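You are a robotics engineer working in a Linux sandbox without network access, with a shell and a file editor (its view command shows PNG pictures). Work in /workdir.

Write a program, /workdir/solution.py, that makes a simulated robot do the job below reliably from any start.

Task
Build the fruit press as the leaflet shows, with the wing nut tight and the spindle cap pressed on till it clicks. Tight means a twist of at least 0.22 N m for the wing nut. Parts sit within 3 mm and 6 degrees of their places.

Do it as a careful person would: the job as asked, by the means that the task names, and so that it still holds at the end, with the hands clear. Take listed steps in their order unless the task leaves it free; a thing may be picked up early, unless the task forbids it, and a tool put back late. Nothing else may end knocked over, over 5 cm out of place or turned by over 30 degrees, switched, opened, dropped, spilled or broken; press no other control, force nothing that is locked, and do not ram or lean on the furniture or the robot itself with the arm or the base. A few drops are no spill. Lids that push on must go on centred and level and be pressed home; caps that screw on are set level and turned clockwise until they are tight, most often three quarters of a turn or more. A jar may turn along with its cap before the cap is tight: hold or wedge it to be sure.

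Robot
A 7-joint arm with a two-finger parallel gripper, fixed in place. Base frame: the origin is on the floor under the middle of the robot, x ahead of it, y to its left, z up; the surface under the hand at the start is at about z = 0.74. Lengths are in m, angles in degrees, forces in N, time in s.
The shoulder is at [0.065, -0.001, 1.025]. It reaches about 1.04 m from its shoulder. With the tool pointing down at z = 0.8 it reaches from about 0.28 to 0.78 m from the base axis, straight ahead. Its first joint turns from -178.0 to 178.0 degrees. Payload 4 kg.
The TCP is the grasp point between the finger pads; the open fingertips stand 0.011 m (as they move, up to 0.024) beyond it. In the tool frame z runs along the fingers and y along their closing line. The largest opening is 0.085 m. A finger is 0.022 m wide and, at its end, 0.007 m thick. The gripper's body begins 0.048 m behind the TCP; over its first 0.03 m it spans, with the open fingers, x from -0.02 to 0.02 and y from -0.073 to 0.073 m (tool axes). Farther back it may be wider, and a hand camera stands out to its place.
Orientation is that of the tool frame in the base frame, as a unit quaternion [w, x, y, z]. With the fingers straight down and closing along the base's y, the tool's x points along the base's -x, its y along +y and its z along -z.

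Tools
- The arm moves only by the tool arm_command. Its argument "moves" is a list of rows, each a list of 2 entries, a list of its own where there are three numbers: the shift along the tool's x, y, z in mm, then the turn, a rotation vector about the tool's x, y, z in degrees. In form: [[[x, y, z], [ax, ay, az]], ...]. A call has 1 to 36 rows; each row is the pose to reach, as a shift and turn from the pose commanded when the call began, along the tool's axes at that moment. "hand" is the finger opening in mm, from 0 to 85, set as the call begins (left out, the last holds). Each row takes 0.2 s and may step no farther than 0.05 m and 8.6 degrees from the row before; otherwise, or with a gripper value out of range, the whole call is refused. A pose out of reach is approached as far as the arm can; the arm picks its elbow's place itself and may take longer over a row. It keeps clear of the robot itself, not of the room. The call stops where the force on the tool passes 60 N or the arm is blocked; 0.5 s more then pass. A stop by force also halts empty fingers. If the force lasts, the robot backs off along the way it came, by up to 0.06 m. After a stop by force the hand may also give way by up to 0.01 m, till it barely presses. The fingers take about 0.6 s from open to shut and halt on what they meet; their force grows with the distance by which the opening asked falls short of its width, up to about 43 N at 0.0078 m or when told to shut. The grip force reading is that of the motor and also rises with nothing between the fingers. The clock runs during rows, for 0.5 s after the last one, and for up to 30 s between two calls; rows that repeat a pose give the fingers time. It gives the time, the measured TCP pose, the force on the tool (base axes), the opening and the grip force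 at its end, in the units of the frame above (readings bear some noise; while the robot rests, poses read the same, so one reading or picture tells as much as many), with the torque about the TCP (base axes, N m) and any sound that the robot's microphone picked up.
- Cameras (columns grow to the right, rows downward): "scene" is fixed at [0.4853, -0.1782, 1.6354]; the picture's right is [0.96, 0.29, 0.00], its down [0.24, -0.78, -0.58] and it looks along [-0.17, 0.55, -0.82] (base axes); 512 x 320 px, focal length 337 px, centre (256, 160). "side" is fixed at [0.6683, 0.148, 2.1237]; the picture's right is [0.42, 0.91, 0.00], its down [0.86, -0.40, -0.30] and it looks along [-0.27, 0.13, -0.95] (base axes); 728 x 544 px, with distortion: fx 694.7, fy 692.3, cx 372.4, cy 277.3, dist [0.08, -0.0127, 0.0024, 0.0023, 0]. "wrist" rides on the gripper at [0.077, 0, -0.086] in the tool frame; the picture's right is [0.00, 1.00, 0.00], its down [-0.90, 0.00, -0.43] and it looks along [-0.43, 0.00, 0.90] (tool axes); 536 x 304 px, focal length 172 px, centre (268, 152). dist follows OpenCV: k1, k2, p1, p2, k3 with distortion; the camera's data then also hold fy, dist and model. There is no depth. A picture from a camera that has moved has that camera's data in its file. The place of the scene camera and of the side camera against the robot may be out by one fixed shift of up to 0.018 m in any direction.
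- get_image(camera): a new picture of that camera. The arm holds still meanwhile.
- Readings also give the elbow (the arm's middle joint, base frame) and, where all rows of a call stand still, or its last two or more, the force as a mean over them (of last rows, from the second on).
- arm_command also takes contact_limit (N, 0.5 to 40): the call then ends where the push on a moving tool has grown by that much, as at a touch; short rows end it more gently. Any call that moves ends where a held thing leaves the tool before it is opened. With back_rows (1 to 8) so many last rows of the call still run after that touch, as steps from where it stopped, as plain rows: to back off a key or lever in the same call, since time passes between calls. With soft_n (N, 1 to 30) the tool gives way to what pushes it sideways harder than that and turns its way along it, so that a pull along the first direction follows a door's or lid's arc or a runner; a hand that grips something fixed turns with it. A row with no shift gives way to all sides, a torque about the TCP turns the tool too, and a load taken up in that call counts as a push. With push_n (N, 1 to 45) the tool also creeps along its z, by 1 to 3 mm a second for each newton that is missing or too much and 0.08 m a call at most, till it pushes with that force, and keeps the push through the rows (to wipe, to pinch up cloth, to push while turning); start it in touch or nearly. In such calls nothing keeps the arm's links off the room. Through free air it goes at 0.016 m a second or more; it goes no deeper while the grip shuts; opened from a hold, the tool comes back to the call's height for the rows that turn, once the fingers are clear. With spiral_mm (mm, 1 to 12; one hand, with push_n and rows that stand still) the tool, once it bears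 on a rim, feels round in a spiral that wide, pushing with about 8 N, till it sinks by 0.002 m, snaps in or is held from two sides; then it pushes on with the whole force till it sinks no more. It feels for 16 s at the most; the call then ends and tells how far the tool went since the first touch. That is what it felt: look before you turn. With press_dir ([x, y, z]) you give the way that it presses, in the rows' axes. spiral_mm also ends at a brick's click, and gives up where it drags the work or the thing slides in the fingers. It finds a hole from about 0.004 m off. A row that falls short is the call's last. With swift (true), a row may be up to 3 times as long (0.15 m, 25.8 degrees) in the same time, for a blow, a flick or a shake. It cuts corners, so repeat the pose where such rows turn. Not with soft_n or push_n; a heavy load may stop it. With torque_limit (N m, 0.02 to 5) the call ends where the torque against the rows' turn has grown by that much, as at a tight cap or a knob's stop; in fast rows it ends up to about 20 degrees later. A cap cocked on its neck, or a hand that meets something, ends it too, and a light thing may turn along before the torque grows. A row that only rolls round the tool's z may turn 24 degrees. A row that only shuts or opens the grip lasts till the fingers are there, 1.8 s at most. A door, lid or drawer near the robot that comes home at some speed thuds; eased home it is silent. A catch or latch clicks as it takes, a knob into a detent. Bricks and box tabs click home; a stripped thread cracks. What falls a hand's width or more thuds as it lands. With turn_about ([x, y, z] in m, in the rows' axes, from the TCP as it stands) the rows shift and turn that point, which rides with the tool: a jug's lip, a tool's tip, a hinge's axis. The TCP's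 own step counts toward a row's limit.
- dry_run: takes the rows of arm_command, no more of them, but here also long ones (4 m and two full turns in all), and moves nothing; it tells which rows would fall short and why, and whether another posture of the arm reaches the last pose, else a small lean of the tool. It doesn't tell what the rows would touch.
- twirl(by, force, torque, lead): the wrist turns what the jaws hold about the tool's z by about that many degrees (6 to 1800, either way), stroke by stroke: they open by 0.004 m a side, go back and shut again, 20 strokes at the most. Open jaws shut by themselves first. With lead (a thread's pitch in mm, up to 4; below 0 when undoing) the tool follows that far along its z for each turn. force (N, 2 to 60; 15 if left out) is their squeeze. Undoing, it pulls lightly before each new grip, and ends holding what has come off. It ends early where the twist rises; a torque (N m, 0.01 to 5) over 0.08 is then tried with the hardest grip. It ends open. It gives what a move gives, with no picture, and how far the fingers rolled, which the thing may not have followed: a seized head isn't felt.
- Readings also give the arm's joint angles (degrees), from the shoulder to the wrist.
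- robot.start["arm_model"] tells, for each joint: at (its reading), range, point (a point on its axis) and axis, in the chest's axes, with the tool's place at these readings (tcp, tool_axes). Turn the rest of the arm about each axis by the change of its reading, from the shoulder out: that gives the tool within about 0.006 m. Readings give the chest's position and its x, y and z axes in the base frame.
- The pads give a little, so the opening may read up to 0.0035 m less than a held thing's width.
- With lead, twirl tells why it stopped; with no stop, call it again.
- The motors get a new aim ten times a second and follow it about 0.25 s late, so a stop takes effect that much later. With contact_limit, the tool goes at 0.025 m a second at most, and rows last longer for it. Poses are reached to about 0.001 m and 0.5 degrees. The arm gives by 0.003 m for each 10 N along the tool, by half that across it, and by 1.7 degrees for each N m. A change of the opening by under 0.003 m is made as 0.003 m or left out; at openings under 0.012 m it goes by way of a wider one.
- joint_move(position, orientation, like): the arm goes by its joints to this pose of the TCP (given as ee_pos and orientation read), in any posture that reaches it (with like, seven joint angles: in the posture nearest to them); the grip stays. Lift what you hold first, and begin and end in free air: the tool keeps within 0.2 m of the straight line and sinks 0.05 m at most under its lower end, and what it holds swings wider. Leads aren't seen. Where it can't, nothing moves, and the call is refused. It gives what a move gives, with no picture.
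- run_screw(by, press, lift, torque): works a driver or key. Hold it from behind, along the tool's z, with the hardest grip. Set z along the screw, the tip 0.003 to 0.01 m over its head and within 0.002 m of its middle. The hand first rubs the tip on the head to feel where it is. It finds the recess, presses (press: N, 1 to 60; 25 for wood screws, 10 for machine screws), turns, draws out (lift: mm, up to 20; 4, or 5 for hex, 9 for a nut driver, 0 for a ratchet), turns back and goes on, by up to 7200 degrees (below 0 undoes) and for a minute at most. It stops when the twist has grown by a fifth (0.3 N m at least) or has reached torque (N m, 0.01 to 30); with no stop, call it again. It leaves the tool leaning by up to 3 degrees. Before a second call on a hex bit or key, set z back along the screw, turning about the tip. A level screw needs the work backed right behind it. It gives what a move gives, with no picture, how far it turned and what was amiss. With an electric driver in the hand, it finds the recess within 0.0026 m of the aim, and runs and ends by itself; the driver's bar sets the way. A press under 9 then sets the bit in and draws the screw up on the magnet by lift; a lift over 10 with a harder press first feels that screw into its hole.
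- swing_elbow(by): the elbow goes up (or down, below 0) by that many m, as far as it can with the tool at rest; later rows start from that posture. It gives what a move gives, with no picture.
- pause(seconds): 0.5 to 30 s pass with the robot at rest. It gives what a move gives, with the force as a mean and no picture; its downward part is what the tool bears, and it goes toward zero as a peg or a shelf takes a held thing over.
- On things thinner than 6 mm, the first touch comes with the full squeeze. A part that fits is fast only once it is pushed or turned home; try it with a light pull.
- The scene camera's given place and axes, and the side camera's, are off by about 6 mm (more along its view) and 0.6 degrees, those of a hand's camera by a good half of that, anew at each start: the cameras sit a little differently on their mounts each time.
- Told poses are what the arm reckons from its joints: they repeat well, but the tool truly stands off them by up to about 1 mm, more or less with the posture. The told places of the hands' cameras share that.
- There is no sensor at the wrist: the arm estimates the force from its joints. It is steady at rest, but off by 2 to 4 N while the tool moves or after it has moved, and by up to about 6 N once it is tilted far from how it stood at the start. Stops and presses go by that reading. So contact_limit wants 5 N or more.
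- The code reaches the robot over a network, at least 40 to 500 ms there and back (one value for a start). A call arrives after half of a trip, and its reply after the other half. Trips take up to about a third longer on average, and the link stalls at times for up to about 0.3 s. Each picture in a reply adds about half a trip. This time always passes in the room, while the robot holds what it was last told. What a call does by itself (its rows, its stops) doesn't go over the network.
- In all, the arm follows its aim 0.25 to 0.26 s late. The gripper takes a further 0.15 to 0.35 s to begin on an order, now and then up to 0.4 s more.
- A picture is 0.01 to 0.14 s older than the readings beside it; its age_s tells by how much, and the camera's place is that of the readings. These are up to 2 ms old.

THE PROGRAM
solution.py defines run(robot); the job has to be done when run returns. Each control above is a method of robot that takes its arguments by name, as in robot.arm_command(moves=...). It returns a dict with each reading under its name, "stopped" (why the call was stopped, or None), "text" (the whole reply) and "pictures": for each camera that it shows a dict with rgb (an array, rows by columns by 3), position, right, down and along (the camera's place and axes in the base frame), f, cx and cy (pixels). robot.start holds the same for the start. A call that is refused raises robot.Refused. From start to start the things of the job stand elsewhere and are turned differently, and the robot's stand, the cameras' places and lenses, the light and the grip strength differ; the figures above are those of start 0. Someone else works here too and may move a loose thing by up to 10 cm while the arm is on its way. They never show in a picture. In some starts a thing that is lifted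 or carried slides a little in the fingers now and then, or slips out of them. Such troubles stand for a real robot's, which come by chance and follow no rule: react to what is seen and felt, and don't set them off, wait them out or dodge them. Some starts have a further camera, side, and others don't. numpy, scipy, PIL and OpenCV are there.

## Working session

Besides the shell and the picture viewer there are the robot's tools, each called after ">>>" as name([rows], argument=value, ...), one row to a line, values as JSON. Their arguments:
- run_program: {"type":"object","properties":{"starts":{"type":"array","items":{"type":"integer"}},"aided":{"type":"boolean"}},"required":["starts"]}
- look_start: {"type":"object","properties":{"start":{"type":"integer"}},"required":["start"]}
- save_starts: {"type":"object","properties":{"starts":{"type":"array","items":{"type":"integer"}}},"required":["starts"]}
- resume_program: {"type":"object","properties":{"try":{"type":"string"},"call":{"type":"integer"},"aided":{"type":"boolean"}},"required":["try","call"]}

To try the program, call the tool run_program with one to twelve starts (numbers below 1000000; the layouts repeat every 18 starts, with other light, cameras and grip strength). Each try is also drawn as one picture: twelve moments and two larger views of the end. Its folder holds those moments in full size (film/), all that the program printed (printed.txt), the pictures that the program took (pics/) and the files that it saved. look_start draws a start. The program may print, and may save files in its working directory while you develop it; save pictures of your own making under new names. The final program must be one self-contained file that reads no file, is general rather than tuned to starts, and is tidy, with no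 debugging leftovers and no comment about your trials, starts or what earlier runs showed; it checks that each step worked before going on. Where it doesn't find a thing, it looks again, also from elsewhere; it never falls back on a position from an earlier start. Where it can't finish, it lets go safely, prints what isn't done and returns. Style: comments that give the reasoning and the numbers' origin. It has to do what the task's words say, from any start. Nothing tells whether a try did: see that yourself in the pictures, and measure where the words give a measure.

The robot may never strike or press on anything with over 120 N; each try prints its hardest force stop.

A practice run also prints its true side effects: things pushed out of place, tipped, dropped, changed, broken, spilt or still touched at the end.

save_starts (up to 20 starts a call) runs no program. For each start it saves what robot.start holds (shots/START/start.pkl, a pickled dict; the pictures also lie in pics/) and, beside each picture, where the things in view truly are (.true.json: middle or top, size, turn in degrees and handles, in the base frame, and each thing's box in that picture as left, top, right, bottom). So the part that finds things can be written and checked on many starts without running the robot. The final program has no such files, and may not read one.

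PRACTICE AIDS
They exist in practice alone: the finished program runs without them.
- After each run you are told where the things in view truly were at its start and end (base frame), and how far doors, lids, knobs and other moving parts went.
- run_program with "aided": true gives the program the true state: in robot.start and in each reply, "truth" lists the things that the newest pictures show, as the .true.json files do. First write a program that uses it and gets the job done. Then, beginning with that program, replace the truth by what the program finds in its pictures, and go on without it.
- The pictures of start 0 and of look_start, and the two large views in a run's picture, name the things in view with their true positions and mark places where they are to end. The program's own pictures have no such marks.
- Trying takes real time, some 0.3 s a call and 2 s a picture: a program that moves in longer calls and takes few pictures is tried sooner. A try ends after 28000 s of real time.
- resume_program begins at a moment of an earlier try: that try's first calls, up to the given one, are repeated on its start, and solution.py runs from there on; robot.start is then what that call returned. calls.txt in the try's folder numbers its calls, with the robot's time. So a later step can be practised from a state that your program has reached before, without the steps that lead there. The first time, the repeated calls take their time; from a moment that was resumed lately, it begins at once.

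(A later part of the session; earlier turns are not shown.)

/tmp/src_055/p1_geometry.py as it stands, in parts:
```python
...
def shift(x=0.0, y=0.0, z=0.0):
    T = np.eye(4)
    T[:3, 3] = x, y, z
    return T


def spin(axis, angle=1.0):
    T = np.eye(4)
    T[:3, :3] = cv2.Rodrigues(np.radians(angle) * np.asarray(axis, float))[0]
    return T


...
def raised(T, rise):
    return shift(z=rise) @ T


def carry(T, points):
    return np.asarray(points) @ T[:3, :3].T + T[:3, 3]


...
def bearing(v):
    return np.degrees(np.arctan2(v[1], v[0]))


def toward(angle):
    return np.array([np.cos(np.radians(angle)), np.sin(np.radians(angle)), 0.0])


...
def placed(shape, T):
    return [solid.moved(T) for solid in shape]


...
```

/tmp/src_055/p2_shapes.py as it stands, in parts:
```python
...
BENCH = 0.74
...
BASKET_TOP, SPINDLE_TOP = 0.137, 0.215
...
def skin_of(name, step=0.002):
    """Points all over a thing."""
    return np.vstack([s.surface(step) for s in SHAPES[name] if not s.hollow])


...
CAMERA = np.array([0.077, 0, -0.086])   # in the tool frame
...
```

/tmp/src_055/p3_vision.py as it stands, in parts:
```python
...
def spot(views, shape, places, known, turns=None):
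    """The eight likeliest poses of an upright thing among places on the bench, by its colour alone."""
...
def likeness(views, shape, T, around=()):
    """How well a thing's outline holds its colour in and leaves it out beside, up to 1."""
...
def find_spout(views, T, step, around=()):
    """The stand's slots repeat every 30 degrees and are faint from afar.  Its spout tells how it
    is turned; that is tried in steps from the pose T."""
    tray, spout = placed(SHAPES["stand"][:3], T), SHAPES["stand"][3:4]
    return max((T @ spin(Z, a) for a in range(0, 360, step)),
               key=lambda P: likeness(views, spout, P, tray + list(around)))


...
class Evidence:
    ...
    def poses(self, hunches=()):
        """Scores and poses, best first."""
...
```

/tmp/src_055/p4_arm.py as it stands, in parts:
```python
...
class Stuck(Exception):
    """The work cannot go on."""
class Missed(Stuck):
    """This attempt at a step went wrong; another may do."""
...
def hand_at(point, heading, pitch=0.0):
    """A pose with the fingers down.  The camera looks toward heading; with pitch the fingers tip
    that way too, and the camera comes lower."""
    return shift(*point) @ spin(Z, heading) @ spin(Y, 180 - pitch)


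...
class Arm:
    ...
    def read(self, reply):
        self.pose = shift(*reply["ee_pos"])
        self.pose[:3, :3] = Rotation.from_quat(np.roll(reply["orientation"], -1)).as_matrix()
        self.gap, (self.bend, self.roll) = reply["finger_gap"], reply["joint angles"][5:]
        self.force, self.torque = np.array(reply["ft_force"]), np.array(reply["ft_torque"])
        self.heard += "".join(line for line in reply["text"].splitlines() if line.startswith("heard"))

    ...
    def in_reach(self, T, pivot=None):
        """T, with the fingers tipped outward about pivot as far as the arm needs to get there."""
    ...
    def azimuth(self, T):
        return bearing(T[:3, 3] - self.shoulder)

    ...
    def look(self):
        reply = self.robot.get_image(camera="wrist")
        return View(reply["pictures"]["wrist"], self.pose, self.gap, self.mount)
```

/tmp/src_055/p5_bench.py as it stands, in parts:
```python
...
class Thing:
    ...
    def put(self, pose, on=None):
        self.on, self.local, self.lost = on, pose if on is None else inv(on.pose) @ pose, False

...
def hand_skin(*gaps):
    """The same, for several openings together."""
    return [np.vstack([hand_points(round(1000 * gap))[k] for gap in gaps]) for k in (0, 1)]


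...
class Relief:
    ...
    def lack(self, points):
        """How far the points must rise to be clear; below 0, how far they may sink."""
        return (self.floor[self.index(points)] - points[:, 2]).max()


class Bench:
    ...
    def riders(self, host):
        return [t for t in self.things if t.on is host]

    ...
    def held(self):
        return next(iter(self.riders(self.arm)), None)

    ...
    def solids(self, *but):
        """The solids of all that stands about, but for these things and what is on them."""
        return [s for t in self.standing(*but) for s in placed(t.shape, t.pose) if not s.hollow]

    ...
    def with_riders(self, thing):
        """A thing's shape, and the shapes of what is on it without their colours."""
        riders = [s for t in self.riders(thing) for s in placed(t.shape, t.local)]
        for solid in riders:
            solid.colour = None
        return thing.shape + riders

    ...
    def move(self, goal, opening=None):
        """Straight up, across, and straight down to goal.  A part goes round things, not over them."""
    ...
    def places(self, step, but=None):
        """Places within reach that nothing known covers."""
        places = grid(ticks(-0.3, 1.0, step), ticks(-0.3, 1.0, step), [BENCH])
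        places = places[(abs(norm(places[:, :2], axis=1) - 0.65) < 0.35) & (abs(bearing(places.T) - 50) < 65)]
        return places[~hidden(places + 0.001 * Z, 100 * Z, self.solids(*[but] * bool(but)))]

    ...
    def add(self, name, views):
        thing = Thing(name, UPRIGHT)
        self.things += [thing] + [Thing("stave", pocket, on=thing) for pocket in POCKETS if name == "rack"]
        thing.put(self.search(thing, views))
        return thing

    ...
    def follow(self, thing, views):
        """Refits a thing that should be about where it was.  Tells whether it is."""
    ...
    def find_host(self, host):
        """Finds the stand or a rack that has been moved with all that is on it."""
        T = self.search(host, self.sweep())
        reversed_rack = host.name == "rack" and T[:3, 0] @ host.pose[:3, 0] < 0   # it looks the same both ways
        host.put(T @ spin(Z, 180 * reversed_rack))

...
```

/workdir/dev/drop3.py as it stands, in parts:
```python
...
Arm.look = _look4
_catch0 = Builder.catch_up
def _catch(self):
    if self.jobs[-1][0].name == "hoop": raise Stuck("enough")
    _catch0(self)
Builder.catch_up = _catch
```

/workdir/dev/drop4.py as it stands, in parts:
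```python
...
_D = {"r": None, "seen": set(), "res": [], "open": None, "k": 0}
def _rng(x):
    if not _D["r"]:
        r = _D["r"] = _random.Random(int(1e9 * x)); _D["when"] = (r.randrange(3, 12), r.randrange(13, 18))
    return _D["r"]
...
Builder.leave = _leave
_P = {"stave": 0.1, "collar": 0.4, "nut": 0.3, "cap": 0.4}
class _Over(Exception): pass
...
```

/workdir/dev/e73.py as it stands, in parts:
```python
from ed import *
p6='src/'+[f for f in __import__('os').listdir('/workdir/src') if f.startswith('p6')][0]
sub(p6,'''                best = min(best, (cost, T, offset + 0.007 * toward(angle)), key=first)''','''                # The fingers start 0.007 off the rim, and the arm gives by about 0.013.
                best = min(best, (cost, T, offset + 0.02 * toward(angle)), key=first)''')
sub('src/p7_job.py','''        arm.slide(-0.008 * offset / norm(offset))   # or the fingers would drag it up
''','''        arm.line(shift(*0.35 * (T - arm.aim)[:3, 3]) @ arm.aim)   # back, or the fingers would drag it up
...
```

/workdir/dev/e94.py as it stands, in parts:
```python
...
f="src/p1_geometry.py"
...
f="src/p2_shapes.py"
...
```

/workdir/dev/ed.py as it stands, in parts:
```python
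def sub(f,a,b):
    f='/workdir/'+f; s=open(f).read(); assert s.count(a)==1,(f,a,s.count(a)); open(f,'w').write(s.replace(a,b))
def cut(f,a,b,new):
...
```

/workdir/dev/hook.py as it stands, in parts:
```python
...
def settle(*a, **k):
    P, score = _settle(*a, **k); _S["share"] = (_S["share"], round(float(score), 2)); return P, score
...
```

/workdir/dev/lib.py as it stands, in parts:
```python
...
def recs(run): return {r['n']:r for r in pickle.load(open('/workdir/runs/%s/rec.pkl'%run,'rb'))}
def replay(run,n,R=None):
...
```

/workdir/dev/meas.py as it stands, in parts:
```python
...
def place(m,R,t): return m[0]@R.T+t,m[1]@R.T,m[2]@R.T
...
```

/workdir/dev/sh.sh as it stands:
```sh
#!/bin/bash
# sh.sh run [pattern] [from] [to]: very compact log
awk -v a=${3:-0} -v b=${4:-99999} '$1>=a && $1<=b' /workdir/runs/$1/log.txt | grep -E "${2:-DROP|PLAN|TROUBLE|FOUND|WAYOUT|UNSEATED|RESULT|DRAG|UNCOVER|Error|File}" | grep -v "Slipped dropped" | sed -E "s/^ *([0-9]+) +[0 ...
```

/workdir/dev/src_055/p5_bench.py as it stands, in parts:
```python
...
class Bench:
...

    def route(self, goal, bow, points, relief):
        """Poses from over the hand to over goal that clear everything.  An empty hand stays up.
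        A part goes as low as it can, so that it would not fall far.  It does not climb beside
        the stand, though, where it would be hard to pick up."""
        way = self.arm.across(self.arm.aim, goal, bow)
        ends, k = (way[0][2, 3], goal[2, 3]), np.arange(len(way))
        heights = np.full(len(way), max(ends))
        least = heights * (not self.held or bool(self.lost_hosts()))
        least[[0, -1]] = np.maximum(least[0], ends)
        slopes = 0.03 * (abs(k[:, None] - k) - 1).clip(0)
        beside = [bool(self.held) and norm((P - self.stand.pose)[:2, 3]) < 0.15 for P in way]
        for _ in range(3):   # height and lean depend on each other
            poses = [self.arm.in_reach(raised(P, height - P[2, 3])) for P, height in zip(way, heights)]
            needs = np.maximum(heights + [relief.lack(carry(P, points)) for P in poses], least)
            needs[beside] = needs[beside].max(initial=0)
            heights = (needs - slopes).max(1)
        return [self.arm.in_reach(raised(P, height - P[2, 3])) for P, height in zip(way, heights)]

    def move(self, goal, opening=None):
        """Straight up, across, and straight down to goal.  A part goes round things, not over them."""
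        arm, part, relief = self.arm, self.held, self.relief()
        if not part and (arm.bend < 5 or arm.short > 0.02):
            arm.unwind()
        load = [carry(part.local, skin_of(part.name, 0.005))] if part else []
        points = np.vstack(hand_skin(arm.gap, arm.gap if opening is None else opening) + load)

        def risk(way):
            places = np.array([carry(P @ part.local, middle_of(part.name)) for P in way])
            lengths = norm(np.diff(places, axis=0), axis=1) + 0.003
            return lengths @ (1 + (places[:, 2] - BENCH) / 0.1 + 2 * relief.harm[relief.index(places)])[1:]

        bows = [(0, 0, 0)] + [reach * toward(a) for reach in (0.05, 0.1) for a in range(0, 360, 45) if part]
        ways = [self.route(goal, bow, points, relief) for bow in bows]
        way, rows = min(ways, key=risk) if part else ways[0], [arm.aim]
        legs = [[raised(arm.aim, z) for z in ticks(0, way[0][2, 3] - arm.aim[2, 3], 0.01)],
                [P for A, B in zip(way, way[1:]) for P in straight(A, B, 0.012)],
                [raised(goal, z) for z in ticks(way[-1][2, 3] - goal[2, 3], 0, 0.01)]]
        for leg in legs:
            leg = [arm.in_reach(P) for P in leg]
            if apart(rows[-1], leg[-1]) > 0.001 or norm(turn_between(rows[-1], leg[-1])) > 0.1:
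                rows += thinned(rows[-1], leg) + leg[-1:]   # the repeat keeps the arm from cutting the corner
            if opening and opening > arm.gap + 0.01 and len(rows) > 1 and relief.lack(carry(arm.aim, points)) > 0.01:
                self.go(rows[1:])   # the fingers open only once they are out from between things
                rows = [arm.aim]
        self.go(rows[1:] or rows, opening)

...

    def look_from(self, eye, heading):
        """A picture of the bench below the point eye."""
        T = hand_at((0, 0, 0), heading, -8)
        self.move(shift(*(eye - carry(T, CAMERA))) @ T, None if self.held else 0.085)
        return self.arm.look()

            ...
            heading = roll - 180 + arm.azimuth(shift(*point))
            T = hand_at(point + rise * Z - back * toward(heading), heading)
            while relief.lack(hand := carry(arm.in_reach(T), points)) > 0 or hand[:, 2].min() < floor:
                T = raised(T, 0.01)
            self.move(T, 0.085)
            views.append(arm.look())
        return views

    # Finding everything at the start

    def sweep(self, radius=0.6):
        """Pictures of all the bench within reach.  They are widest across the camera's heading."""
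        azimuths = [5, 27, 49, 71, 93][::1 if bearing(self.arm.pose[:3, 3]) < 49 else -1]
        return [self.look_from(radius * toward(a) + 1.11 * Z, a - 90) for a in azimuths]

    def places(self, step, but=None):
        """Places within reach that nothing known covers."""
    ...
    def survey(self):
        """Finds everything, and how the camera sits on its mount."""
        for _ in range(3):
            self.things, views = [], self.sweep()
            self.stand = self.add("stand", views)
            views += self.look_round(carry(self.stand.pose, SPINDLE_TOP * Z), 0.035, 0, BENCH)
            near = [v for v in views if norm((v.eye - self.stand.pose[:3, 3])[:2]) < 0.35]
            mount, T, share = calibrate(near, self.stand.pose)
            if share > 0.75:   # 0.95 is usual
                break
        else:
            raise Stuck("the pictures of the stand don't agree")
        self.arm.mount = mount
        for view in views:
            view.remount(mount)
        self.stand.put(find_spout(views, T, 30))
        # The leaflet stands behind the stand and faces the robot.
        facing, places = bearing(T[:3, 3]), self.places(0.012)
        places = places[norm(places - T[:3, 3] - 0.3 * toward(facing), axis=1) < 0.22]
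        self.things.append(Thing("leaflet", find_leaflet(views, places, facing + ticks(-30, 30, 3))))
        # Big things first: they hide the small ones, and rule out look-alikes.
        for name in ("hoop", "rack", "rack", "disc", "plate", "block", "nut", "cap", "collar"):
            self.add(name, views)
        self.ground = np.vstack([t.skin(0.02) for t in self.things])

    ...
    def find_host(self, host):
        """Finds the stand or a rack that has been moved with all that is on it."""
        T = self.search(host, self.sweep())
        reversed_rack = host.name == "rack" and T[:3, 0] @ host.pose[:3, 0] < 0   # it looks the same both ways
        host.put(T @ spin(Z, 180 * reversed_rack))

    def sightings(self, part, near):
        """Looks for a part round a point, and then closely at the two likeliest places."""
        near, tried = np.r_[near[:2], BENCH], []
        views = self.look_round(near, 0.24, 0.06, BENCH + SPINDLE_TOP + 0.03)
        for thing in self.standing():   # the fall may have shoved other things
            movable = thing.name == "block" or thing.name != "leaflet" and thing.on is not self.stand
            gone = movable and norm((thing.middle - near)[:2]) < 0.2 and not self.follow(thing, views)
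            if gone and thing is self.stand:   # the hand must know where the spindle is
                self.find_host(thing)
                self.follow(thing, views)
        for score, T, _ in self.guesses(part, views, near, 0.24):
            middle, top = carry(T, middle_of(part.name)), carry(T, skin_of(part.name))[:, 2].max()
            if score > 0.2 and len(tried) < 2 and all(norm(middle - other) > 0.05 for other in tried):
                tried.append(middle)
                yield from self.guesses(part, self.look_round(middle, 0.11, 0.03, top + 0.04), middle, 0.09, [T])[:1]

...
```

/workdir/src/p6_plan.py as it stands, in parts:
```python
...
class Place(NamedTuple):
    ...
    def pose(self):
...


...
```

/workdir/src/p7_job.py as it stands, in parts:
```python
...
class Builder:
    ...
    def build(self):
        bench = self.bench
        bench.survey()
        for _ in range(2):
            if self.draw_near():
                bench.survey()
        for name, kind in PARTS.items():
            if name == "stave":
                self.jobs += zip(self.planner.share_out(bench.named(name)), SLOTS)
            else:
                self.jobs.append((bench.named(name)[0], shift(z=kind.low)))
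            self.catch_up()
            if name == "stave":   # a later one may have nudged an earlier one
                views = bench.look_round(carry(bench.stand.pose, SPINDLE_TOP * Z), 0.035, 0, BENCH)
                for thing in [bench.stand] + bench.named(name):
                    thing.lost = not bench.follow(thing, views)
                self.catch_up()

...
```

View /workdir/v/a.png

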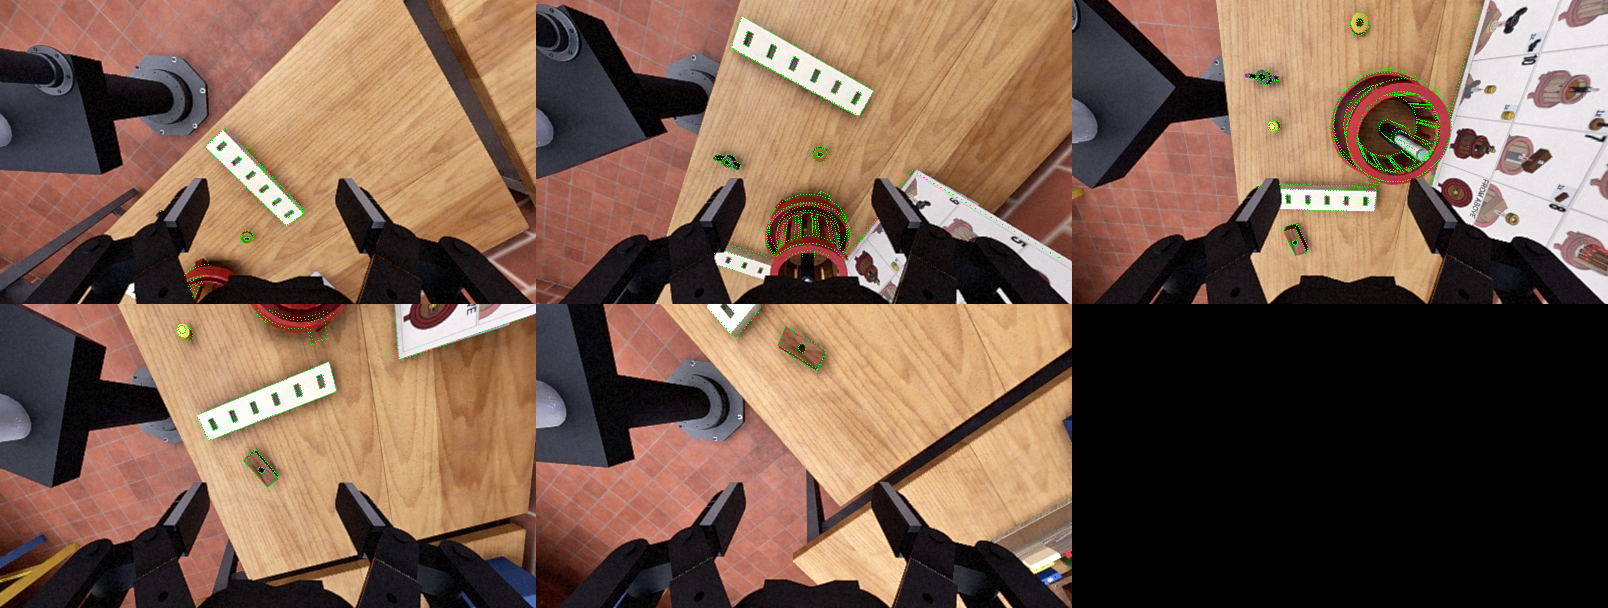

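```bash
cd /workdir/dev; cat > e75.py <<'E'
from ed import *
p5='src/'+[f for f in __import__('os').listdir('/workdir/src') if f.startswith('p5')][0]
sub(p5,'''    def route(self, goal, bow, points, relief):''','''    def envelope(self, opening):
        """Points in the tool frame on what the hand holds, and on the hand as it is and at that opening."""
        gap, part = self.arm.gap, self.held
        load = [carry(part.local, skin_of(part.name, 0.005))] if part else []
        return np.vstack(hand_skin(gap, gap if opening is None else opening) + load)

    def route(self, goal, bow, points, relief):''')
sub(p5,'''        load = [carry(part.local, skin_of(part.name, 0.005))] if part else []
        points = np.vstack(hand_skin(arm.gap, arm.gap if opening is None else opening) + load)
''','''        points = self.envelope(opening)
''')
cut(p5,'''    def look_from(self, eye, heading):''','''    # Finding everything at the start''','''    def look(self, T, floor=BENCH):
        """A picture from the pose T, or from as much higher as keeps the hand off things and over the height floor."""
        opening = None if self.held else 0.085
        relief, points = self.relief(), self.envelope(opening)
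        while relief.lack(hand := carry(self.arm.in_reach(T), points)) > 0 or hand[:, 2].min() < floor:
            T = raised(T, 0.01)
        self.move(T, opening)
        return self.arm.look()

    def look_from(self, eye, heading):
        """A picture of the bench below the point eye."""
        T = hand_at((0, 0, 0), heading, -8)
        return self.look(shift(*(eye - carry(T, CAMERA))) @ T)

    def look_round(self, point, rise, back, floor):
        """Pictures of a point from four sides, from rise above it and back from it."""
        rolls = sorted((135, 45, -45, -135), reverse=self.arm.roll > 0)
        headings = np.add(rolls, self.arm.azimuth(shift(*point)) - 180)
        return [self.look(hand_at(point + rise * Z - back * toward(a), a), floor) for a in headings]

    def look_over_stand(self):
        return self.look_round(carry(self.stand.pose, SPINDLE_TOP * Z), 0.035, 0, BENCH)

''')
sub(p5,'''            views += self.look_round(carry(self.stand.pose, SPINDLE_TOP * Z), 0.035, 0, BENCH)''','''            views += self.look_over_stand()''')
sub('src/p7_job.py','''bench.look_round(carry(bench.stand.pose, SPINDLE_TOP * Z), 0.035, 0, BENCH)''','''bench.look_over_stand()''')
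sub(p5,'''        host.put(T @ spin(Z, 180 * reversed_rack))
''','''        host.put(T @ spin(Z, 180 * reversed_rack))
        if host is self.stand:   # from afar, the basket may have hidden its spout
            views, basket = self.look_over_stand(), [s for t in self.riders(host) for s in placed(t.shape, t.pose)]
            self.follow(host, views)
            host.put(find_spout(views, host.pose, 2, self.solids(host) + basket))
            self.follow(host, views)
''')
sub(p5,'''                self.find_host(thing)
                self.follow(thing, views)
''','''                self.find_host(thing)
''')
E
python3 e75.py; grep -n -A14 "^def hidden" ../src/p1*.py; sed -n 339,352p ../src/p3*.py; python3 - <<'E'
s=open('drop4.py').read()
s=s.replace('(r.randrange(3, 12), r.randrange(13, 18))','(r.randrange(8, 12), 15)').replace('_P = {"stave": 0.1, "collar": 0.4, "nut": 0.3, "cap": 0.4}','_P = {}')
s+='''
_catch0 = Builder.catch_up
def _catch(self):
    if self.jobs[-1][0].name == "collar": raise Stuck("enough")
    _catch0(self)
Builder.catch_up = _catch
_low1 = Builder.lower
def _low2(self, part, place):
    if part.name in _LOSE and place.host is self.bench.stand:
        _LOSE.remove(part.name); self.bench.stand.lost = True; _D["res"].append("lost@" + part.name); raise Missed("pretend")
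    return _low1(self, part, place)
Builder.lower = _low2
_LOSE = ["stave", "hoop"]
'''
open('drop5.py','w').write(s)
E
cd ..; awk 'length>120{print FILENAME": "FNR}' src/*.py; ./mk.sh dev/hook.py dev/drop5.py
```

```text
260:def hidden(points, eye, solids):
261-    out = np.zeros(len(points), bool)
262-    for solid in in_sight(solids, eye, points - eye) if len(points) else ():
263-        out |= solid.meets(eye, points - eye) < 1
264-    return out
265-
266-
        inside = cv2.erode(mask, np.ones((2, 2))).ravel() > 0
        beside = (cv2.dilate(mask, np.ones((9, 9))) > cv2.dilate(mask, np.ones((3, 3)))).ravel()
        values = sample(view.probe_map(shape[0].colour), uv)
        # Pixels tell nothing where something else is in front, or where the colour is to be seen anyway.
        others = in_sight(before, view.eye, rays)
        meets = np.array([np.full(len(uv), 10)] + [s.meets(view.eye, rays) for s in others])
        alike = np.uint8([0] + [s.colour in (shape[0].colour, None) for s in others])
        if shape[0].colour == "wood":
            backed = cv2.erode((meets.min(0) < 10).astype(np.uint8).reshape(size), np.ones((5, 5))).ravel()
            values[:, 0] = np.maximum(values[:, 0], values[:, 1] * backed)
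        anyway = cv2.dilate(alike[meets.argmin(0)].reshape(size), np.ones((3, 3))).ravel()
        values[(meets.min(0) < depths.mean()) | (anyway > 0)] = 0
        tally += values[inside].sum(0), values[beside].sum(0)
    (on, _, seen), (off, bench, near) = tally
2425 solution.py
```

>>> run_program(starts=[8014,8019,8020,8021])

```text
start 8014: the program ran to its end; ended at 665 s after 334 calls; force stops 0; side effects: none; picture: runs/061_start8014/film.png
truly, at the start (base frame, m): press stand middle [0.476, 0.464, 0.847], turned 131.0 degrees; drain disc middle [0.394, 0.648, 0.752], turned -62.0 degrees; pressing plate middle [0.721, 0.285, 0.782], turned -121.0 degrees; basket hoop middle [0.135, 0.785, 0.748], turned -34.0 degrees; pressing block middle [0.58, 0.14, 0.75], turned -24.0 degrees; thrust collar middle [0.319, 0.559, 0.745], turned 9.0 degrees; oak stave middle [0.23, 0.658, 0.793], turned -46.0 degrees; oak stave middle [0.571, 0.314, 0.793], turned -43.0 degrees; oak stave middle [0.135, 0.566, 0.793], turned -46.0 degrees; oak stave middle [0.482, 0.217, 0.793], turned -43.0 degrees; oak stave middle [0.601, 0.346, 0.793], turned -43.0 degrees; oak stave middle [0.167, 0.597, 0.793], turned -46.0 degrees; oak stave middle [0.512, 0.249, 0.793], turned -43.0 degrees; oak stave middle [0.072, 0.504, 0.793], turned -46.0 degrees; oak stave middle [0.198, 0.627, 0.793], turned -46.0 degrees; oak stave middle [0.541, 0.282, 0.793], turned -43.0 degrees
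truly, at the end (base frame, m): press stand middle [0.488, 0.501, 0.847], turned 128.0 degrees; drain disc middle [0.478, 0.492, 0.794], turned -98.0 degrees; pressing plate middle [0.477, 0.492, 0.848], turned -127.0 degrees; basket hoop middle [0.478, 0.493, 0.872], turned -118.0 degrees; pressing block middle [0.478, 0.492, 0.901], turned -52.0 degrees; thrust collar middle [0.319, 0.559, 0.745], turned 9.0 degrees; oak stave middle [0.499, 0.546, 0.829], turned -21.0 degrees; oak stave middle [0.523, 0.529, 0.829], turned -52.0 degrees; oak stave middle [0.424, 0.514, 0.829], turned -112.0 degrees; oak stave middle [0.486, 0.436, 0.829], turned 8.0 degrees; oak stave middle [0.535, 0.501, 0.829], turned -82.0 degrees; oak stave middle [0.442, 0.538, 0.829], turned -142.0 degrees; oak stave middle [0.513, 0.447, 0.829], turned -142.0 degrees; oak stave middle [0.433, 0.456, 0.829], turned -52.0 degrees; oak stave middle [0.469, 0.55, 0.829], turned 9.0 degrees; oak stave middle [0.531, 0.471, 0.829], turned -112.0 degrees
Stopped, as enough.  Not fitted: collar, nut, cap
lost@stave shove@stave lost@hoop shove@block 
t 666

start 8019: the program ran to its end; ended at 914 s after 399 calls; force stops 0; side effects: none; picture: runs/061_start8019/film.png
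truly, at the start (base frame, m): press stand middle [0.45, 0.441, 0.847], turned -38.0 degrees; drain disc middle [0.144, 0.413, 0.752], turned -47.0 degrees; pressing plate middle [0.617, 0.074, 0.782], turned 69.0 degrees; basket hoop middle [0.038, 0.655, 0.748], turned 37.0 degrees; pressing block middle [0.483, 0.265, 0.75], turned 44.0 degrees; thrust collar middle [0.327, 0.605, 0.745], turned -33.0 degrees; oak stave middle [0.292, 0.708, 0.793], turned -38.0 degrees; oak stave middle [0.592, 0.259, 0.793], turned -48.0 degrees; oak stave middle [0.211, 0.603, 0.793], turned -38.0 degrees; oak stave middle [0.494, 0.171, 0.793], turned -48.0 degrees; oak stave middle [0.625, 0.289, 0.793], turned -48.0 degrees; oak stave middle [0.238, 0.638, 0.793], turned -38.0 degrees; oak stave middle [0.527, 0.2, 0.793], turned -48.0 degrees; oak stave middle [0.157, 0.533, 0.793], turned -38.0 degrees; oak stave middle [0.265, 0.673, 0.793], turned -38.0 degrees; oak stave middle [0.559, 0.23, 0.793], turned -48.0 degrees
truly, at the end (base frame, m): press stand middle [0.451, 0.442, 0.847], turned -34.0 degrees; drain disc middle [0.458, 0.453, 0.794], turned -57.0 degrees; pressing plate middle [0.459, 0.453, 0.848], turned 123.0 degrees; basket hoop middle [0.46, 0.452, 0.872], turned -60.0 degrees; pressing block middle [0.483, 0.265, 0.75], turned 44.0 degrees; thrust collar middle [0.327, 0.605, 0.745], turned -33.0 degrees; oak stave middle [0.407, 0.427, 0.829], turned -64.0 degrees; oak stave middle [0.516, 0.449, 0.829], turned -94.0 degrees; oak stave middle [0.433, 0.504, 0.829], turned 26.0 degrees; oak stave middle [0.454, 0.395, 0.829], turned -4.0 degrees; oak stave middle [0.511, 0.478, 0.829], turned -64.0 degrees; oak stave middle [0.463, 0.51,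 0.829], turned -4.0 degrees; oak stave middle [0.484, 0.401, 0.829], turned 26.0 degrees; oak stave middle [0.401, 0.456, 0.829], turned 86.0 degrees; oak stave middle [0.491, 0.5, 0.829], turned -35.0 degrees; oak stave middle [0.507, 0.42, 0.829], turned -124.0 degrees
Stopped, as the stand is nowhere to be seen.  Not fitted: block, collar, nut, cap
lost@stave shove@stave lost@hoop shove@block 
t 913

start 8020: the program ran to its end; ended at 519 s after 271 calls; force stops 0; side effects: none; picture: runs/061_start8020/film.png
truly, at the start (base frame, m): press stand middle [0.424, 0.436, 0.847], turned -50.0 degrees; drain disc middle [0.2, 0.372, 0.752], turned -39.0 degrees; pressing plate middle [0.654, 0.054, 0.782], turned -43.0 degrees; basket hoop middle [0.067, 0.655, 0.748], turned -88.0 degrees; pressing block middle [0.731, 0.301, 0.75], turned 9.0 degrees; thrust collar middle [0.374, 0.144, 0.745], turned 33.0 degrees; oak stave middle [0.33, 0.66, 0.793], turned -46.0 degrees; oak stave middle [0.538, 0.318, 0.793], turned -43.0 degrees; oak stave middle [0.235, 0.568, 0.793], turned -46.0 degrees; oak stave middle [0.448, 0.222, 0.793], turned -43.0 degrees; oak stave middle [0.569, 0.35, 0.793], turned -43.0 degrees; oak stave middle [0.266, 0.599, 0.793], turned -46.0 degrees; oak stave middle [0.478, 0.254, 0.793], turned -43.0 degrees; oak stave middle [0.171, 0.507, 0.793], turned -46.0 degrees; oak stave middle [0.298, 0.629, 0.793], turned -46.0 degrees; oak stave middle [0.508, 0.286, 0.793], turned -43.0 degrees
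truly, at the end (base frame, m): press stand middle [0.363, 0.451, 0.847], turned -49.0 degrees; drain disc middle [0.373, 0.459, 0.794], turned -13.0 degrees; pressing plate middle [0.654, 0.054, 0.782], turned -43.0 degrees; basket hoop middle [0.589, 0.192, 0.748], turned -115.0 degrees; pressing block middle [0.731, 0.301, 0.75], turned 9.0 degrees; thrust collar middle [0.374, 0.144, 0.745], turned 33.0 degrees; oak stave middle [0.362, 0.516, 0.829], turned -169.0 degrees; oak stave middle [0.427, 0.44, 0.829], turned -109.0 degrees; oak stave middle [0.335, 0.503, 0.829], turned 41.0 degrees; oak stave middle [0.353, 0.404, 0.829], turned -19.0 degrees; oak stave middle [0.43, 0.47, 0.829], turned -80.0 degrees; oak stave middle [0.417, 0.497, 0.829], turned -49.0 degrees; oak stave middle [0.384, 0.402, 0.829], turned 10.0 degrees; oak stave middle [0.316, 0.448, 0.829], turned -79.0 degrees; oak stave middle [0.392, 0.513, 0.829], turned -19.0 degrees; oak stave middle [0.41, 0.415, 0.829], turned -140.0 degrees
Stopped, as the stand is nowhere to be seen.  Not fitted: hoop, plate, block, collar, nut, cap
lost@stave shove@stave lost@hoop 
t 519

start 8021: the program ran to its end; ended at 933 s after 438 calls; force stops 1, the hardest at 60 N; side effects: none; picture: runs/061_start8021/film.png
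truly, at the start (base frame, m): press stand middle [0.358, 0.601, 0.847], turned 55.0 degrees; drain disc middle [0.202, 0.447, 0.752], turned -38.0 degrees; pressing plate middle [0.73, 0.249, 0.782], turned -144.0 degrees; basket hoop middle [-0.041, 0.731, 0.748], turned -126.0 degrees; pressing block middle [0.431, 0.367, 0.75], turned -50.0 degrees; thrust collar middle [0.08, 0.477, 0.745], turned -149.0 degrees; oak stave middle [0.258, 0.784, 0.793], turned -38.0 degrees; oak stave middle [0.575, 0.372, 0.793], turned -42.0 degrees; oak stave middle [0.176, 0.68, 0.793], turned -38.0 degrees; oak stave middle [0.486, 0.274, 0.793], turned -42.0 degrees; oak stave middle [0.605, 0.405, 0.793], turned -42.0 degrees; oak stave middle [0.203, 0.715, 0.793], turned -38.0 degrees; oak stave middle [0.516, 0.307, 0.793], turned -42.0 degrees; oak stave middle [0.122, 0.611, 0.793], turned -38.0 degrees; oak stave middle [0.23, 0.749, 0.793], turned -38.0 degrees; oak stave middle [0.545, 0.34, 0.793], turned -42.0 degrees
truly, at the end (base frame, m): press stand middle [0.311, 0.491, 0.847], turned 49.0 degrees; drain disc middle [0.3, 0.499, 0.794], turned -49.0 degrees; pressing plate middle [0.3, 0.499, 0.848], turned -125.0 degrees; basket hoop middle [0.299, 0.5, 0.872], turned 162.0 degrees; pressing block middle [0.3, 0.501, 0.901], turned 49.0 degrees; thrust collar middle [0.08, 0.477, 0.745], turned -149.0 degrees; oak stave middle [0.257, 0.538, 0.829], turned -131.0 degrees; oak stave middle [0.355, 0.519, 0.829], turned -71.0 degrees; oak stave middle [0.311, 0.557, 0.829], turned -11.0 degrees; oak stave middle [0.319, 0.445, 0.829], turned 19.0 degrees; oak stave middle [0.338, 0.544, 0.829], turned -41.0 degrees; oak stave middle [0.263, 0.456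, 0.829], turned -41.0 degrees; oak stave middle [0.344, 0.462, 0.829], turned -131.0 degrees; oak stave middle [0.246, 0.481, 0.829], turned -71.0 degrees; oak stave middle [0.281, 0.554, 0.829], turned -161.0 degrees; oak stave middle [0.357, 0.489, 0.829], turned -101.0 degrees
Stopped, as enough.  Not fitted: collar, nut, cap
lost@stave shove@stave lost@hoop shove@block 
t 933
```

```bash
cd /workdir; for r in runs/061_start*; do echo "== $r"; W=130 dev/sh.sh $(basename $r) "TROUBLE|FOUND|UNSEATED|DRAG |UNCOVER|Error|File|stand False"; done
```

```text
== runs/061_start8014
37 TROUBLE Missed pretend
55 stand FOUND [.4773 .4642 .8475] 0 (- -)
137 DRAG stand
160 stand FOUND [.4339 .4649 .8475] 0 (- -)
228 TROUBLE Missed pretend
266 stand FOUND [.4336 .4648 .8475] 0 (- -)
296 DRAG stand
320 stand FOUND [.4892 .5008 .8475] 0 (- -)
332 TROUBLE Stuck enough
== runs/061_start8019
36 TROUBLE Missed pretend
54 stand FOUND [.4486 .4403 .8475] 0 (- -)
142 TROUBLE Slipped a part has slipped
159 stave FOUND [.332 .5182 .745 ] 90 (- -)
192 DRAG stand
235 stand FOUND [.4195 .4917 .8475] 0 (- -)
270 TROUBLE Missed pretend
308 stand FOUND [.4196 .4913 .8475] 0 (- -)
333 TROUBLE Missed the plate is not where it should be
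350 plate FOUND [.5338 .0892 .7825] 0 (- -)
362 DRAG stand
397 TROUBLE Stuck the stand is nowhere to be seen
== runs/061_start8020
36 TROUBLE Missed pretend
54 stand FOUND [.4227 .4355 .8475] 0 (- -)
161 DRAG stand
184 stand FOUND [.362 .4502 .8475] 0 (- -)
234 TROUBLE Missed pretend
264 TROUBLE Stuck the stand is nowhere to be seen
== runs/061_start8021
40 TROUBLE Missed pretend
58 stand FOUND [.3028 .5388 .8475] 0 (- -)
178 DRAG stand
201 stand FOUND [.2527 .4911 .8475] 0 (- -)
207 TROUBLE Slipped a part has slipped
224 stave FOUND [.3667 .2769 .789 ] 0 (- -)
310 TROUBLE Missed pretend
348 stand FOUND [.2527 .4911 .8475] 0 (- -)
349 TROUBLE Slipped a part has slipped
367 hoop FOUND [.194 .4457 .8239] 72 (- -)
394 DRAG stand
418 stand FOUND [.3105 .4903 .8475] 0 (- -)
436 TROUBLE Stuck enough
```

```bash
cd /workdir; grep -A32 "^def spot" src/p3*.py;  grep -A14 "^def settle" src/p3*.py; grep -A22 "^def refit" src/p3*.py; W=170 dev/sh.sh 061_start8021 "." 338 351; grep -n "stopped in" runs/061_start8021/log.txt | grep -v "changed by" | cut -c1-250
```

```text
def spot(views, shape, places, known, turns=None):
    """The eight likeliest poses of an upright thing among places on the bench, by its colour alone."""
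    solids = painted(shape)
    colour, size = solids[0].colour, max(s.bound + norm(s.at[:2, 3]) for s in solids)
    step = max(0.003, size / 14)
    inside = np.vstack([s.surface(step) for s in solids])
    inside = inside[~hidden(inside, 10 * Z, solids)]
    level = np.median(inside[:, 2])
    beside = grid(*[ticks(-size - 0.02, size + 0.02, step)] * 2, [level])
    away = KDTree(np.vstack([s.surface(0.002) for s in solids])[:, :2]).query(beside[:, :2])[0]
    beside = beside[(away > 0.005) & (away < 0.007 + step)]
    inside, beside = (p[np.random.default_rng(0).permutation(len(p))[:60]] for p in (inside, beside))
    maps = [view.probe_map(colour, known) for view in views]

    def score(places, angle, n):
        total, weights = np.zeros(len(places)), np.zeros(len(places))
        for view, probes in zip(views, maps):
            on, off = (sample(probes, view.project(carry(spin(Z, angle), p[:n]) + places[:, None])).mean(1)
                       for p in (inside, beside))
            sight = view.eye - places
            weight = ramp(on[:, 2], 0.5, 0.9) * (sight[:, 2] / norm(sight, axis=1)) ** 4   # steep views hide least
            on, off = on / (on[:, 2:] + 1e-6), off / (off[:, 2:] + 1e-6)
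            total += weight * (on[:, 0] * (0.6 + 0.4 * off[:, 1]) - 0.7 * off[:, 0])
            weights += weight
        return total / (weights + 0.03)

    if turns is None and not is_round(shape, UPRIGHT):
        turns = steps(0, 180, np.degrees(0.007 / size))
        middles = [sample(cv2.blur(m[..., 0], (5, 5)), v.project(places + level * Z)) for v, m in zip(views, maps)]
        places = places[np.max(middles, 0) > 0.15]
    turns = np.array([0.0] if turns is None else turns)
    if not len(places):
        return []
def settle(views, shape, T, around=(), reach=0.006):
    """Refines the rough pose of a thing on the bench.  Gives the pose and a score: the mean of
    how well its edges and its colours match."""
    size, middle = max(s.bound + norm(s.at[:2, 3]) for s in shape), (T @ shape[0].at)[:3, 3]
    turn = 0 if is_round(shape, T) else min(15, np.degrees(4 * reach / size))
    T = align(views, shape, T, nearby(T, reach, turn, middle), around)
    T, share = fit(views, shape, T, (0.004, 0.004, 0, 0, 0, 4 * bool(turn)), around, shift(*middle))
    return T, (share + likeness(views, shape, T, around)) / 2


def find_spout(views, T, step, around=()):
    """The stand's slots repeat every 30 degrees and are faint from afar.  Its spout tells how it
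    is turned; that is tried in steps from the pose T."""
    tray, spout = placed(SHAPES["stand"][:3], T), SHAPES["stand"][3:4]
    return max((T @ spin(Z, a) for a in range(0, 360, step)),
def refit(views, shape, T, tries, spread, around=(), pivot=None):
    """Fits a thing from T, or from one of the poses in tries if that matches clearly better."""
    stayed, moved = (fit(views, shape, P, spread, around, pivot) for P in (T, align(views, shape, T, tries, around)))
    return moved if moved[1] > stayed[1] + 0.08 else stayed


STAND_MARKS = [socket(s) for s in SLOTS] + [Tube(r, 0.04, SLOT_MOUTH, hollow=True) for r in (0.048, 0.070)]
SPINDLE_END = Tube(0.005, 0.19, SPINDLE_TOP)


def calibrate(views, T):
    """Finds how the camera sits on its mount, and the stand's pose, from views all round it."""
    stand = SHAPES["stand"]
    # At first every view places the stand for itself, as they disagree by the mount's error.
    poses = [align([v], STAND_MARKS, T, nearby(T, 0.010, 6), placed(stand, T)) for v in views]
    poses = [fit([v], STAND_MARKS, P, (0.004,) * 3 + (0, 0, 4), placed(stand, P))[0] for v, P in zip(views, poses)]
    # The mount is stated to be off by some 3 mm and 0.35 degrees.
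    spread, x = np.array([0.003] * 3 + [0.4] * 3 + [0.01, 0.01, 0.0003, 0.05, 0.05, 5]), np.zeros(12)
    for stage, (span, scale) in enumerate(((2, 5), (2, 1), (3, 1), (3, 0.7), (2, 0.5), (1.5, 0.4))):
        # The spindle's end is much nearer than the slots, which tells a shift from a turn.
        marks, matches = STAND_MARKS + [SPINDLE_END] * (stage > 1), []
        for view, pose in zip(views, poses):
            points, along = view.edges(placed(marks, pose), placed(stand, pose))
339 send 8 - [.7059 .0007 1.0131] err [3.0 3.7 -1.0] .2 F [-.2 .5 -.6] Tz .01 gap .0148 
341 send 22 - [.2416 .5023 1.0205] err [.7 1.8 .5] .4 F [-.6 .3 -2.7] Tz .02 gap .0148 
343 send 13 - [.2415 .5021 1.0208] err [.6 1.6 .5] .5 F [.0 -.3 -1.8] Tz -.05 gap .0148 
345 send 13 - [.2415 .5028 1.021] err [.6 2.3 .7] .3 F [.3 .3 -2.0] Tz -.01 gap .0148 
347 send 15 - [.2414 .5025 1.0309] err [.5 2.0 .9] .7 F [.3 .4 -2.6] Tz -.15 gap .0148 
348 follow stand True share .51 ([.6 -1.0 .0] [.0 .0 -1.6]) [.242 .5004 .8475] 
348 follow stand True share .51 ([.1 -.1 .0] [.0 .0 -.5]) [.2422 .5004 .8475] 
348 stand FOUND [.2527 .4911 .8475] 0 (- -)
349 TROUBLE Slipped a part has slipped
349 send 13 - [.2435 .4366 .8986] err [11.0 5.4 117.5] 2.7 F [1.0 -3.0 4.1] Tz .19 gap .0 ['stops so far: 1 the hardest at 60 N' 'stopped in row 11: the force on the tool
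350 send 1 .006 [.2437 .4354 .8996] err [.2 -1.2 1.0] .3 F [.4 -3.1 4.5] Tz .01 gap .006 ['stops so far: 1 the hardest at 60 N']
350 hoop ... [.1908 .408 .8732] 3 
351 send 4 - [.2431 .4364 1.009] err [-.4 -.2 -1.0] .2 F [.7 .5 1.7] Tz .09 gap .006 ['stops so far: 1 the hardest at 60 N']
260:207 413.2    send 17 None  [0.3076, 0.3165, 0.9039] err [79.0, -116.8, -7.4] 11.5 F [0.7, -0.2, 0.3] Tz 0.08 gap 0.0 d0.421 j6 44/44 j7 17/12 j3 -9 ['stopped in row 7: the held thing left the tool; the commande']
446:349 709.2    send 13 None  [0.2435, 0.4366, 0.8986] err [11.0, 5.4, 117.5] 2.7 F [1.0, -3.0, 4.1] Tz 0.19 gap 0.0 d0.430 j6 42/37 j7 -70/-81 j3 -20 ['stops so far: 1, the hardest at 60 N', 'stopped in row 11: the force on the tool passed its limi
539:432 923.6    send 2 None {'push_n': 8, 'spiral_mm': 3, 'press_dir': [0.02052115538203034, -0.0016292977726599846, 0.9997880913326355]} [0.2999, 0.4998, 0.9177] err [-1.2, -1.8, -63.7] 0.2 F [1.8, -0.2, 1.6] Tz 0.11 gap 0.032 d0.595 j6 68/72 j7 -1
```

```bash
cd /workdir/dev; cat > t74.py <<'E'
from lib import *
for run,a in (('061_start8019',362),('061_start8020',234),('061_start8019',192),('061_start8019',270),('061_start8014',296),('061_start8014',228),('060_start8013',300)):
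    R=recs(run); ns=[n for n in R if n>a][:5]
    views=[replay(run,n,R)[0] for n in ns]; b=replay(run,ns[-1],R)[1]; st=b.stand
    shape,around=b.with_riders(st),b.solids(st); yaw=bearing(st.pose[:3,0]); print(run,a,ns,np.round(st.pose[:2,3],3),round(yaw),b.held.name if b.held else '')
    for turns in ([0],[yaw]):
        t0=time.time(); poses=spot(views,shape,b.places(0.004,st),around,turns)
        out=[]
        for T in poses[:4]:
            P,s=settle(views,shape,T,around); out.append((np.round(T[:2,3],3).tolist(),np.round(P[:2,3],3).tolist(),round(bearing(P[:3,0])),round(float(s),2),round(float(likeness(views,shape,P,around)),2)))
        print('  ',round(turns[0]),len(poses),out,'%.0fs'%(time.time()-t0))
E
timeout 200 python3 t74.py
```

```text
061_start8019 362 [369, 371, 373, 375, 377] [0.468 0.433] -36 
   0 6 [([0.444, 0.46], [0.445, 0.459], -2, 0.33, 0.35), ([0.364, 0.404], [0.37, 0.409], -8, 0.1, 0.0), ([0.556, 0.508], [0.55, 0.504], 0, 0.1, -0.01), ([0.564, 0.42], [0.565, 0.425], -2, 0.14, 0.04)] 2s
   -36 6 [([0.456, 0.452], [0.458, 0.452], -34, 0.66, 0.74), ([0.372, 0.44], [0.378, 0.442], -25, 0.13, 0.01), ([0.468, 0.352], [0.463, 0.353], -34, 0.12, 0.01), ([0.584, 0.444], [0.581, 0.449], -43, 0.09, -0.02)] 3s
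061_start8020 234 [236, 238, 240, 242, 244] [0.373 0.459] -50 hoop
   0 8 [([0.644, 0.212], [0.649, 0.218], -11, 0.15, 0.09), ([0.504, 0.452], [0.501, 0.453], -5, 0.22, 0.18), ([0.312, 0.756], [0.315, 0.755], -8, 0.19, 0.2), ([0.668, -0.028], [0.666, -0.023], -10, 0.28, 0.3)] 2s
   -50 8 [([0.676, 0.008], [0.67, 0.002], -42, 0.3, 0.34), ([0.78, 0.024], [0.785, 0.018], -57, 0.2, 0.2), ([0.644, -0.068], [0.649, -0.062], -58, 0.23, 0.18), ([0.78, 0.332], [0.772, 0.334], -38, 0.11, 0.05)] 2s
061_start8019 192 [199, 201, 203, 205, 207] [0.417 0.521] -38 
   0 6 [([0.424, 0.504], [0.428, 0.503], -7, 0.49, 0.41), ([0.368, 0.404], [0.37, 0.404], -7, 0.12, 0.05), ([0.36, 0.556], [0.366, 0.552], 5, 0.14, -0.01), ([0.516, 0.46], [0.522, 0.466], -10, 0.09, -0.08)] 2s
   -38 6 [([0.428, 0.504], [0.428, 0.503], -37, 0.57, 0.54), ([0.404, 0.404], [0.41, 0.409], -44, 0.16, 0.11), ([0.352, 0.472], [0.357, 0.468], -36, 0.19, 0.13), ([0.484, 0.432], [0.484, 0.435], -49, 0.09, -0.02)] 2s
061_start8019 270 [272, 274, 276, 278, 280] [0.428 0.503] -36 hoop
   0 8 [([0.712, 0.32], [0.718, 0.325], 2, 0.13, 0.15), ([0.68, -0.052], [0.68, -0.045], -9, 0.12, 0.07), ([0.984, -0.16], [0.99, -0.157], 7, 0.15, 0.13), ([0.424, 0.504], [0.428, 0.503], -6, 0.39, 0.37)] 2s
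   -36 8 [([0.424, 0.504], [0.428, 0.503], -37, 0.43, 0.45), ([0.668, 0.008], [0.665, 0.002], -27, 0.2, 0.23), ([0.204, 0.956], [0.21, 0.95], -38, 0.06, -0.01), ([0.42, 0.4], [0.419, 0.394], -42, 0.1, 0.02)] 2s
061_start8014 296 [304, 306, 308, 310, 312] [0.492 0.496] 125 
   0 4 [([0.476, 0.492], [0.479, 0.492], 8, 0.66, 0.66), ([0.396, 0.44], [0.394, 0.435], -3, 0.1, -0.06), ([0.56, 0.412], [0.565, 0.414], -6, 0.11, -0.02), ([0.504, 0.596], [0.509, 0.596], 8, 0.12, -0.04)] 2s
   125 5 [([0.436, 0.456], [0.443, 0.462], 117, 0.18, 0.04), ([0.52, 0.444], [0.526, 0.45], 114, 0.13, -0.02), ([0.604, 0.448], [0.599, 0.454], 122, 0.13, -0.02), ([0.364, 0.512], [0.358, 0.508], 125, 0.19, 0.08)] 2s
061_start8014 228 [230, 232, 234, 236, 238] [0.422 0.457] 125 hoop
   0 8 [([0.352, 0.364], [0.358, 0.37], 0, 0.16, 0.08), ([0.064, 0.58], [0.07, 0.583], 7, 0.15, 0.07), ([0.248, 0.492], [0.254, 0.492], 2, 0.17, 0.05), ([0.4, 0.484], [0.405, 0.478], 9, 0.23, 0.13)] 2s
   125 8 [([0.044, 0.568], [0.048, 0.564], 122, 0.18, 0.1), ([0.48, 0.408], [0.484, 0.402], 114, 0.2, 0.09), ([0.212, 0.496], [0.218, 0.491], 132, 0.19, 0.08), ([0.296, 0.548], [0.291, 0.542], 132, 0.17, 0.06)] 2s
060_start8013 300 [307, 309, 311, 313, 315] [0.384 0.445] 24 
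   0 4 [([0.352, 0.44], [0.36, 0.445], -4, 0.34, 0.34), ([0.408, 0.352], [0.41, 0.357], -2, 0.11, -0.03), ([0.44, 0.488], [0.442, 0.482], 8, 0.14, 0.08), ([0.284, 0.392], [0.29, 0.397], -11, 0.11, 0.05)] 3s
   24 5 [([0.364, 0.444], [0.366, 0.444], 25, 0.54, 0.44), ([0.416, 0.348], [0.419, 0.344], 13, 0.07, -0.06), ([0.452, 0.428], [0.446, 0.427], 21, 0.16, 0.08), ([0.312, 0.376], [0.317, 0.381], 26, 0.1, 0.01)] 3s
```

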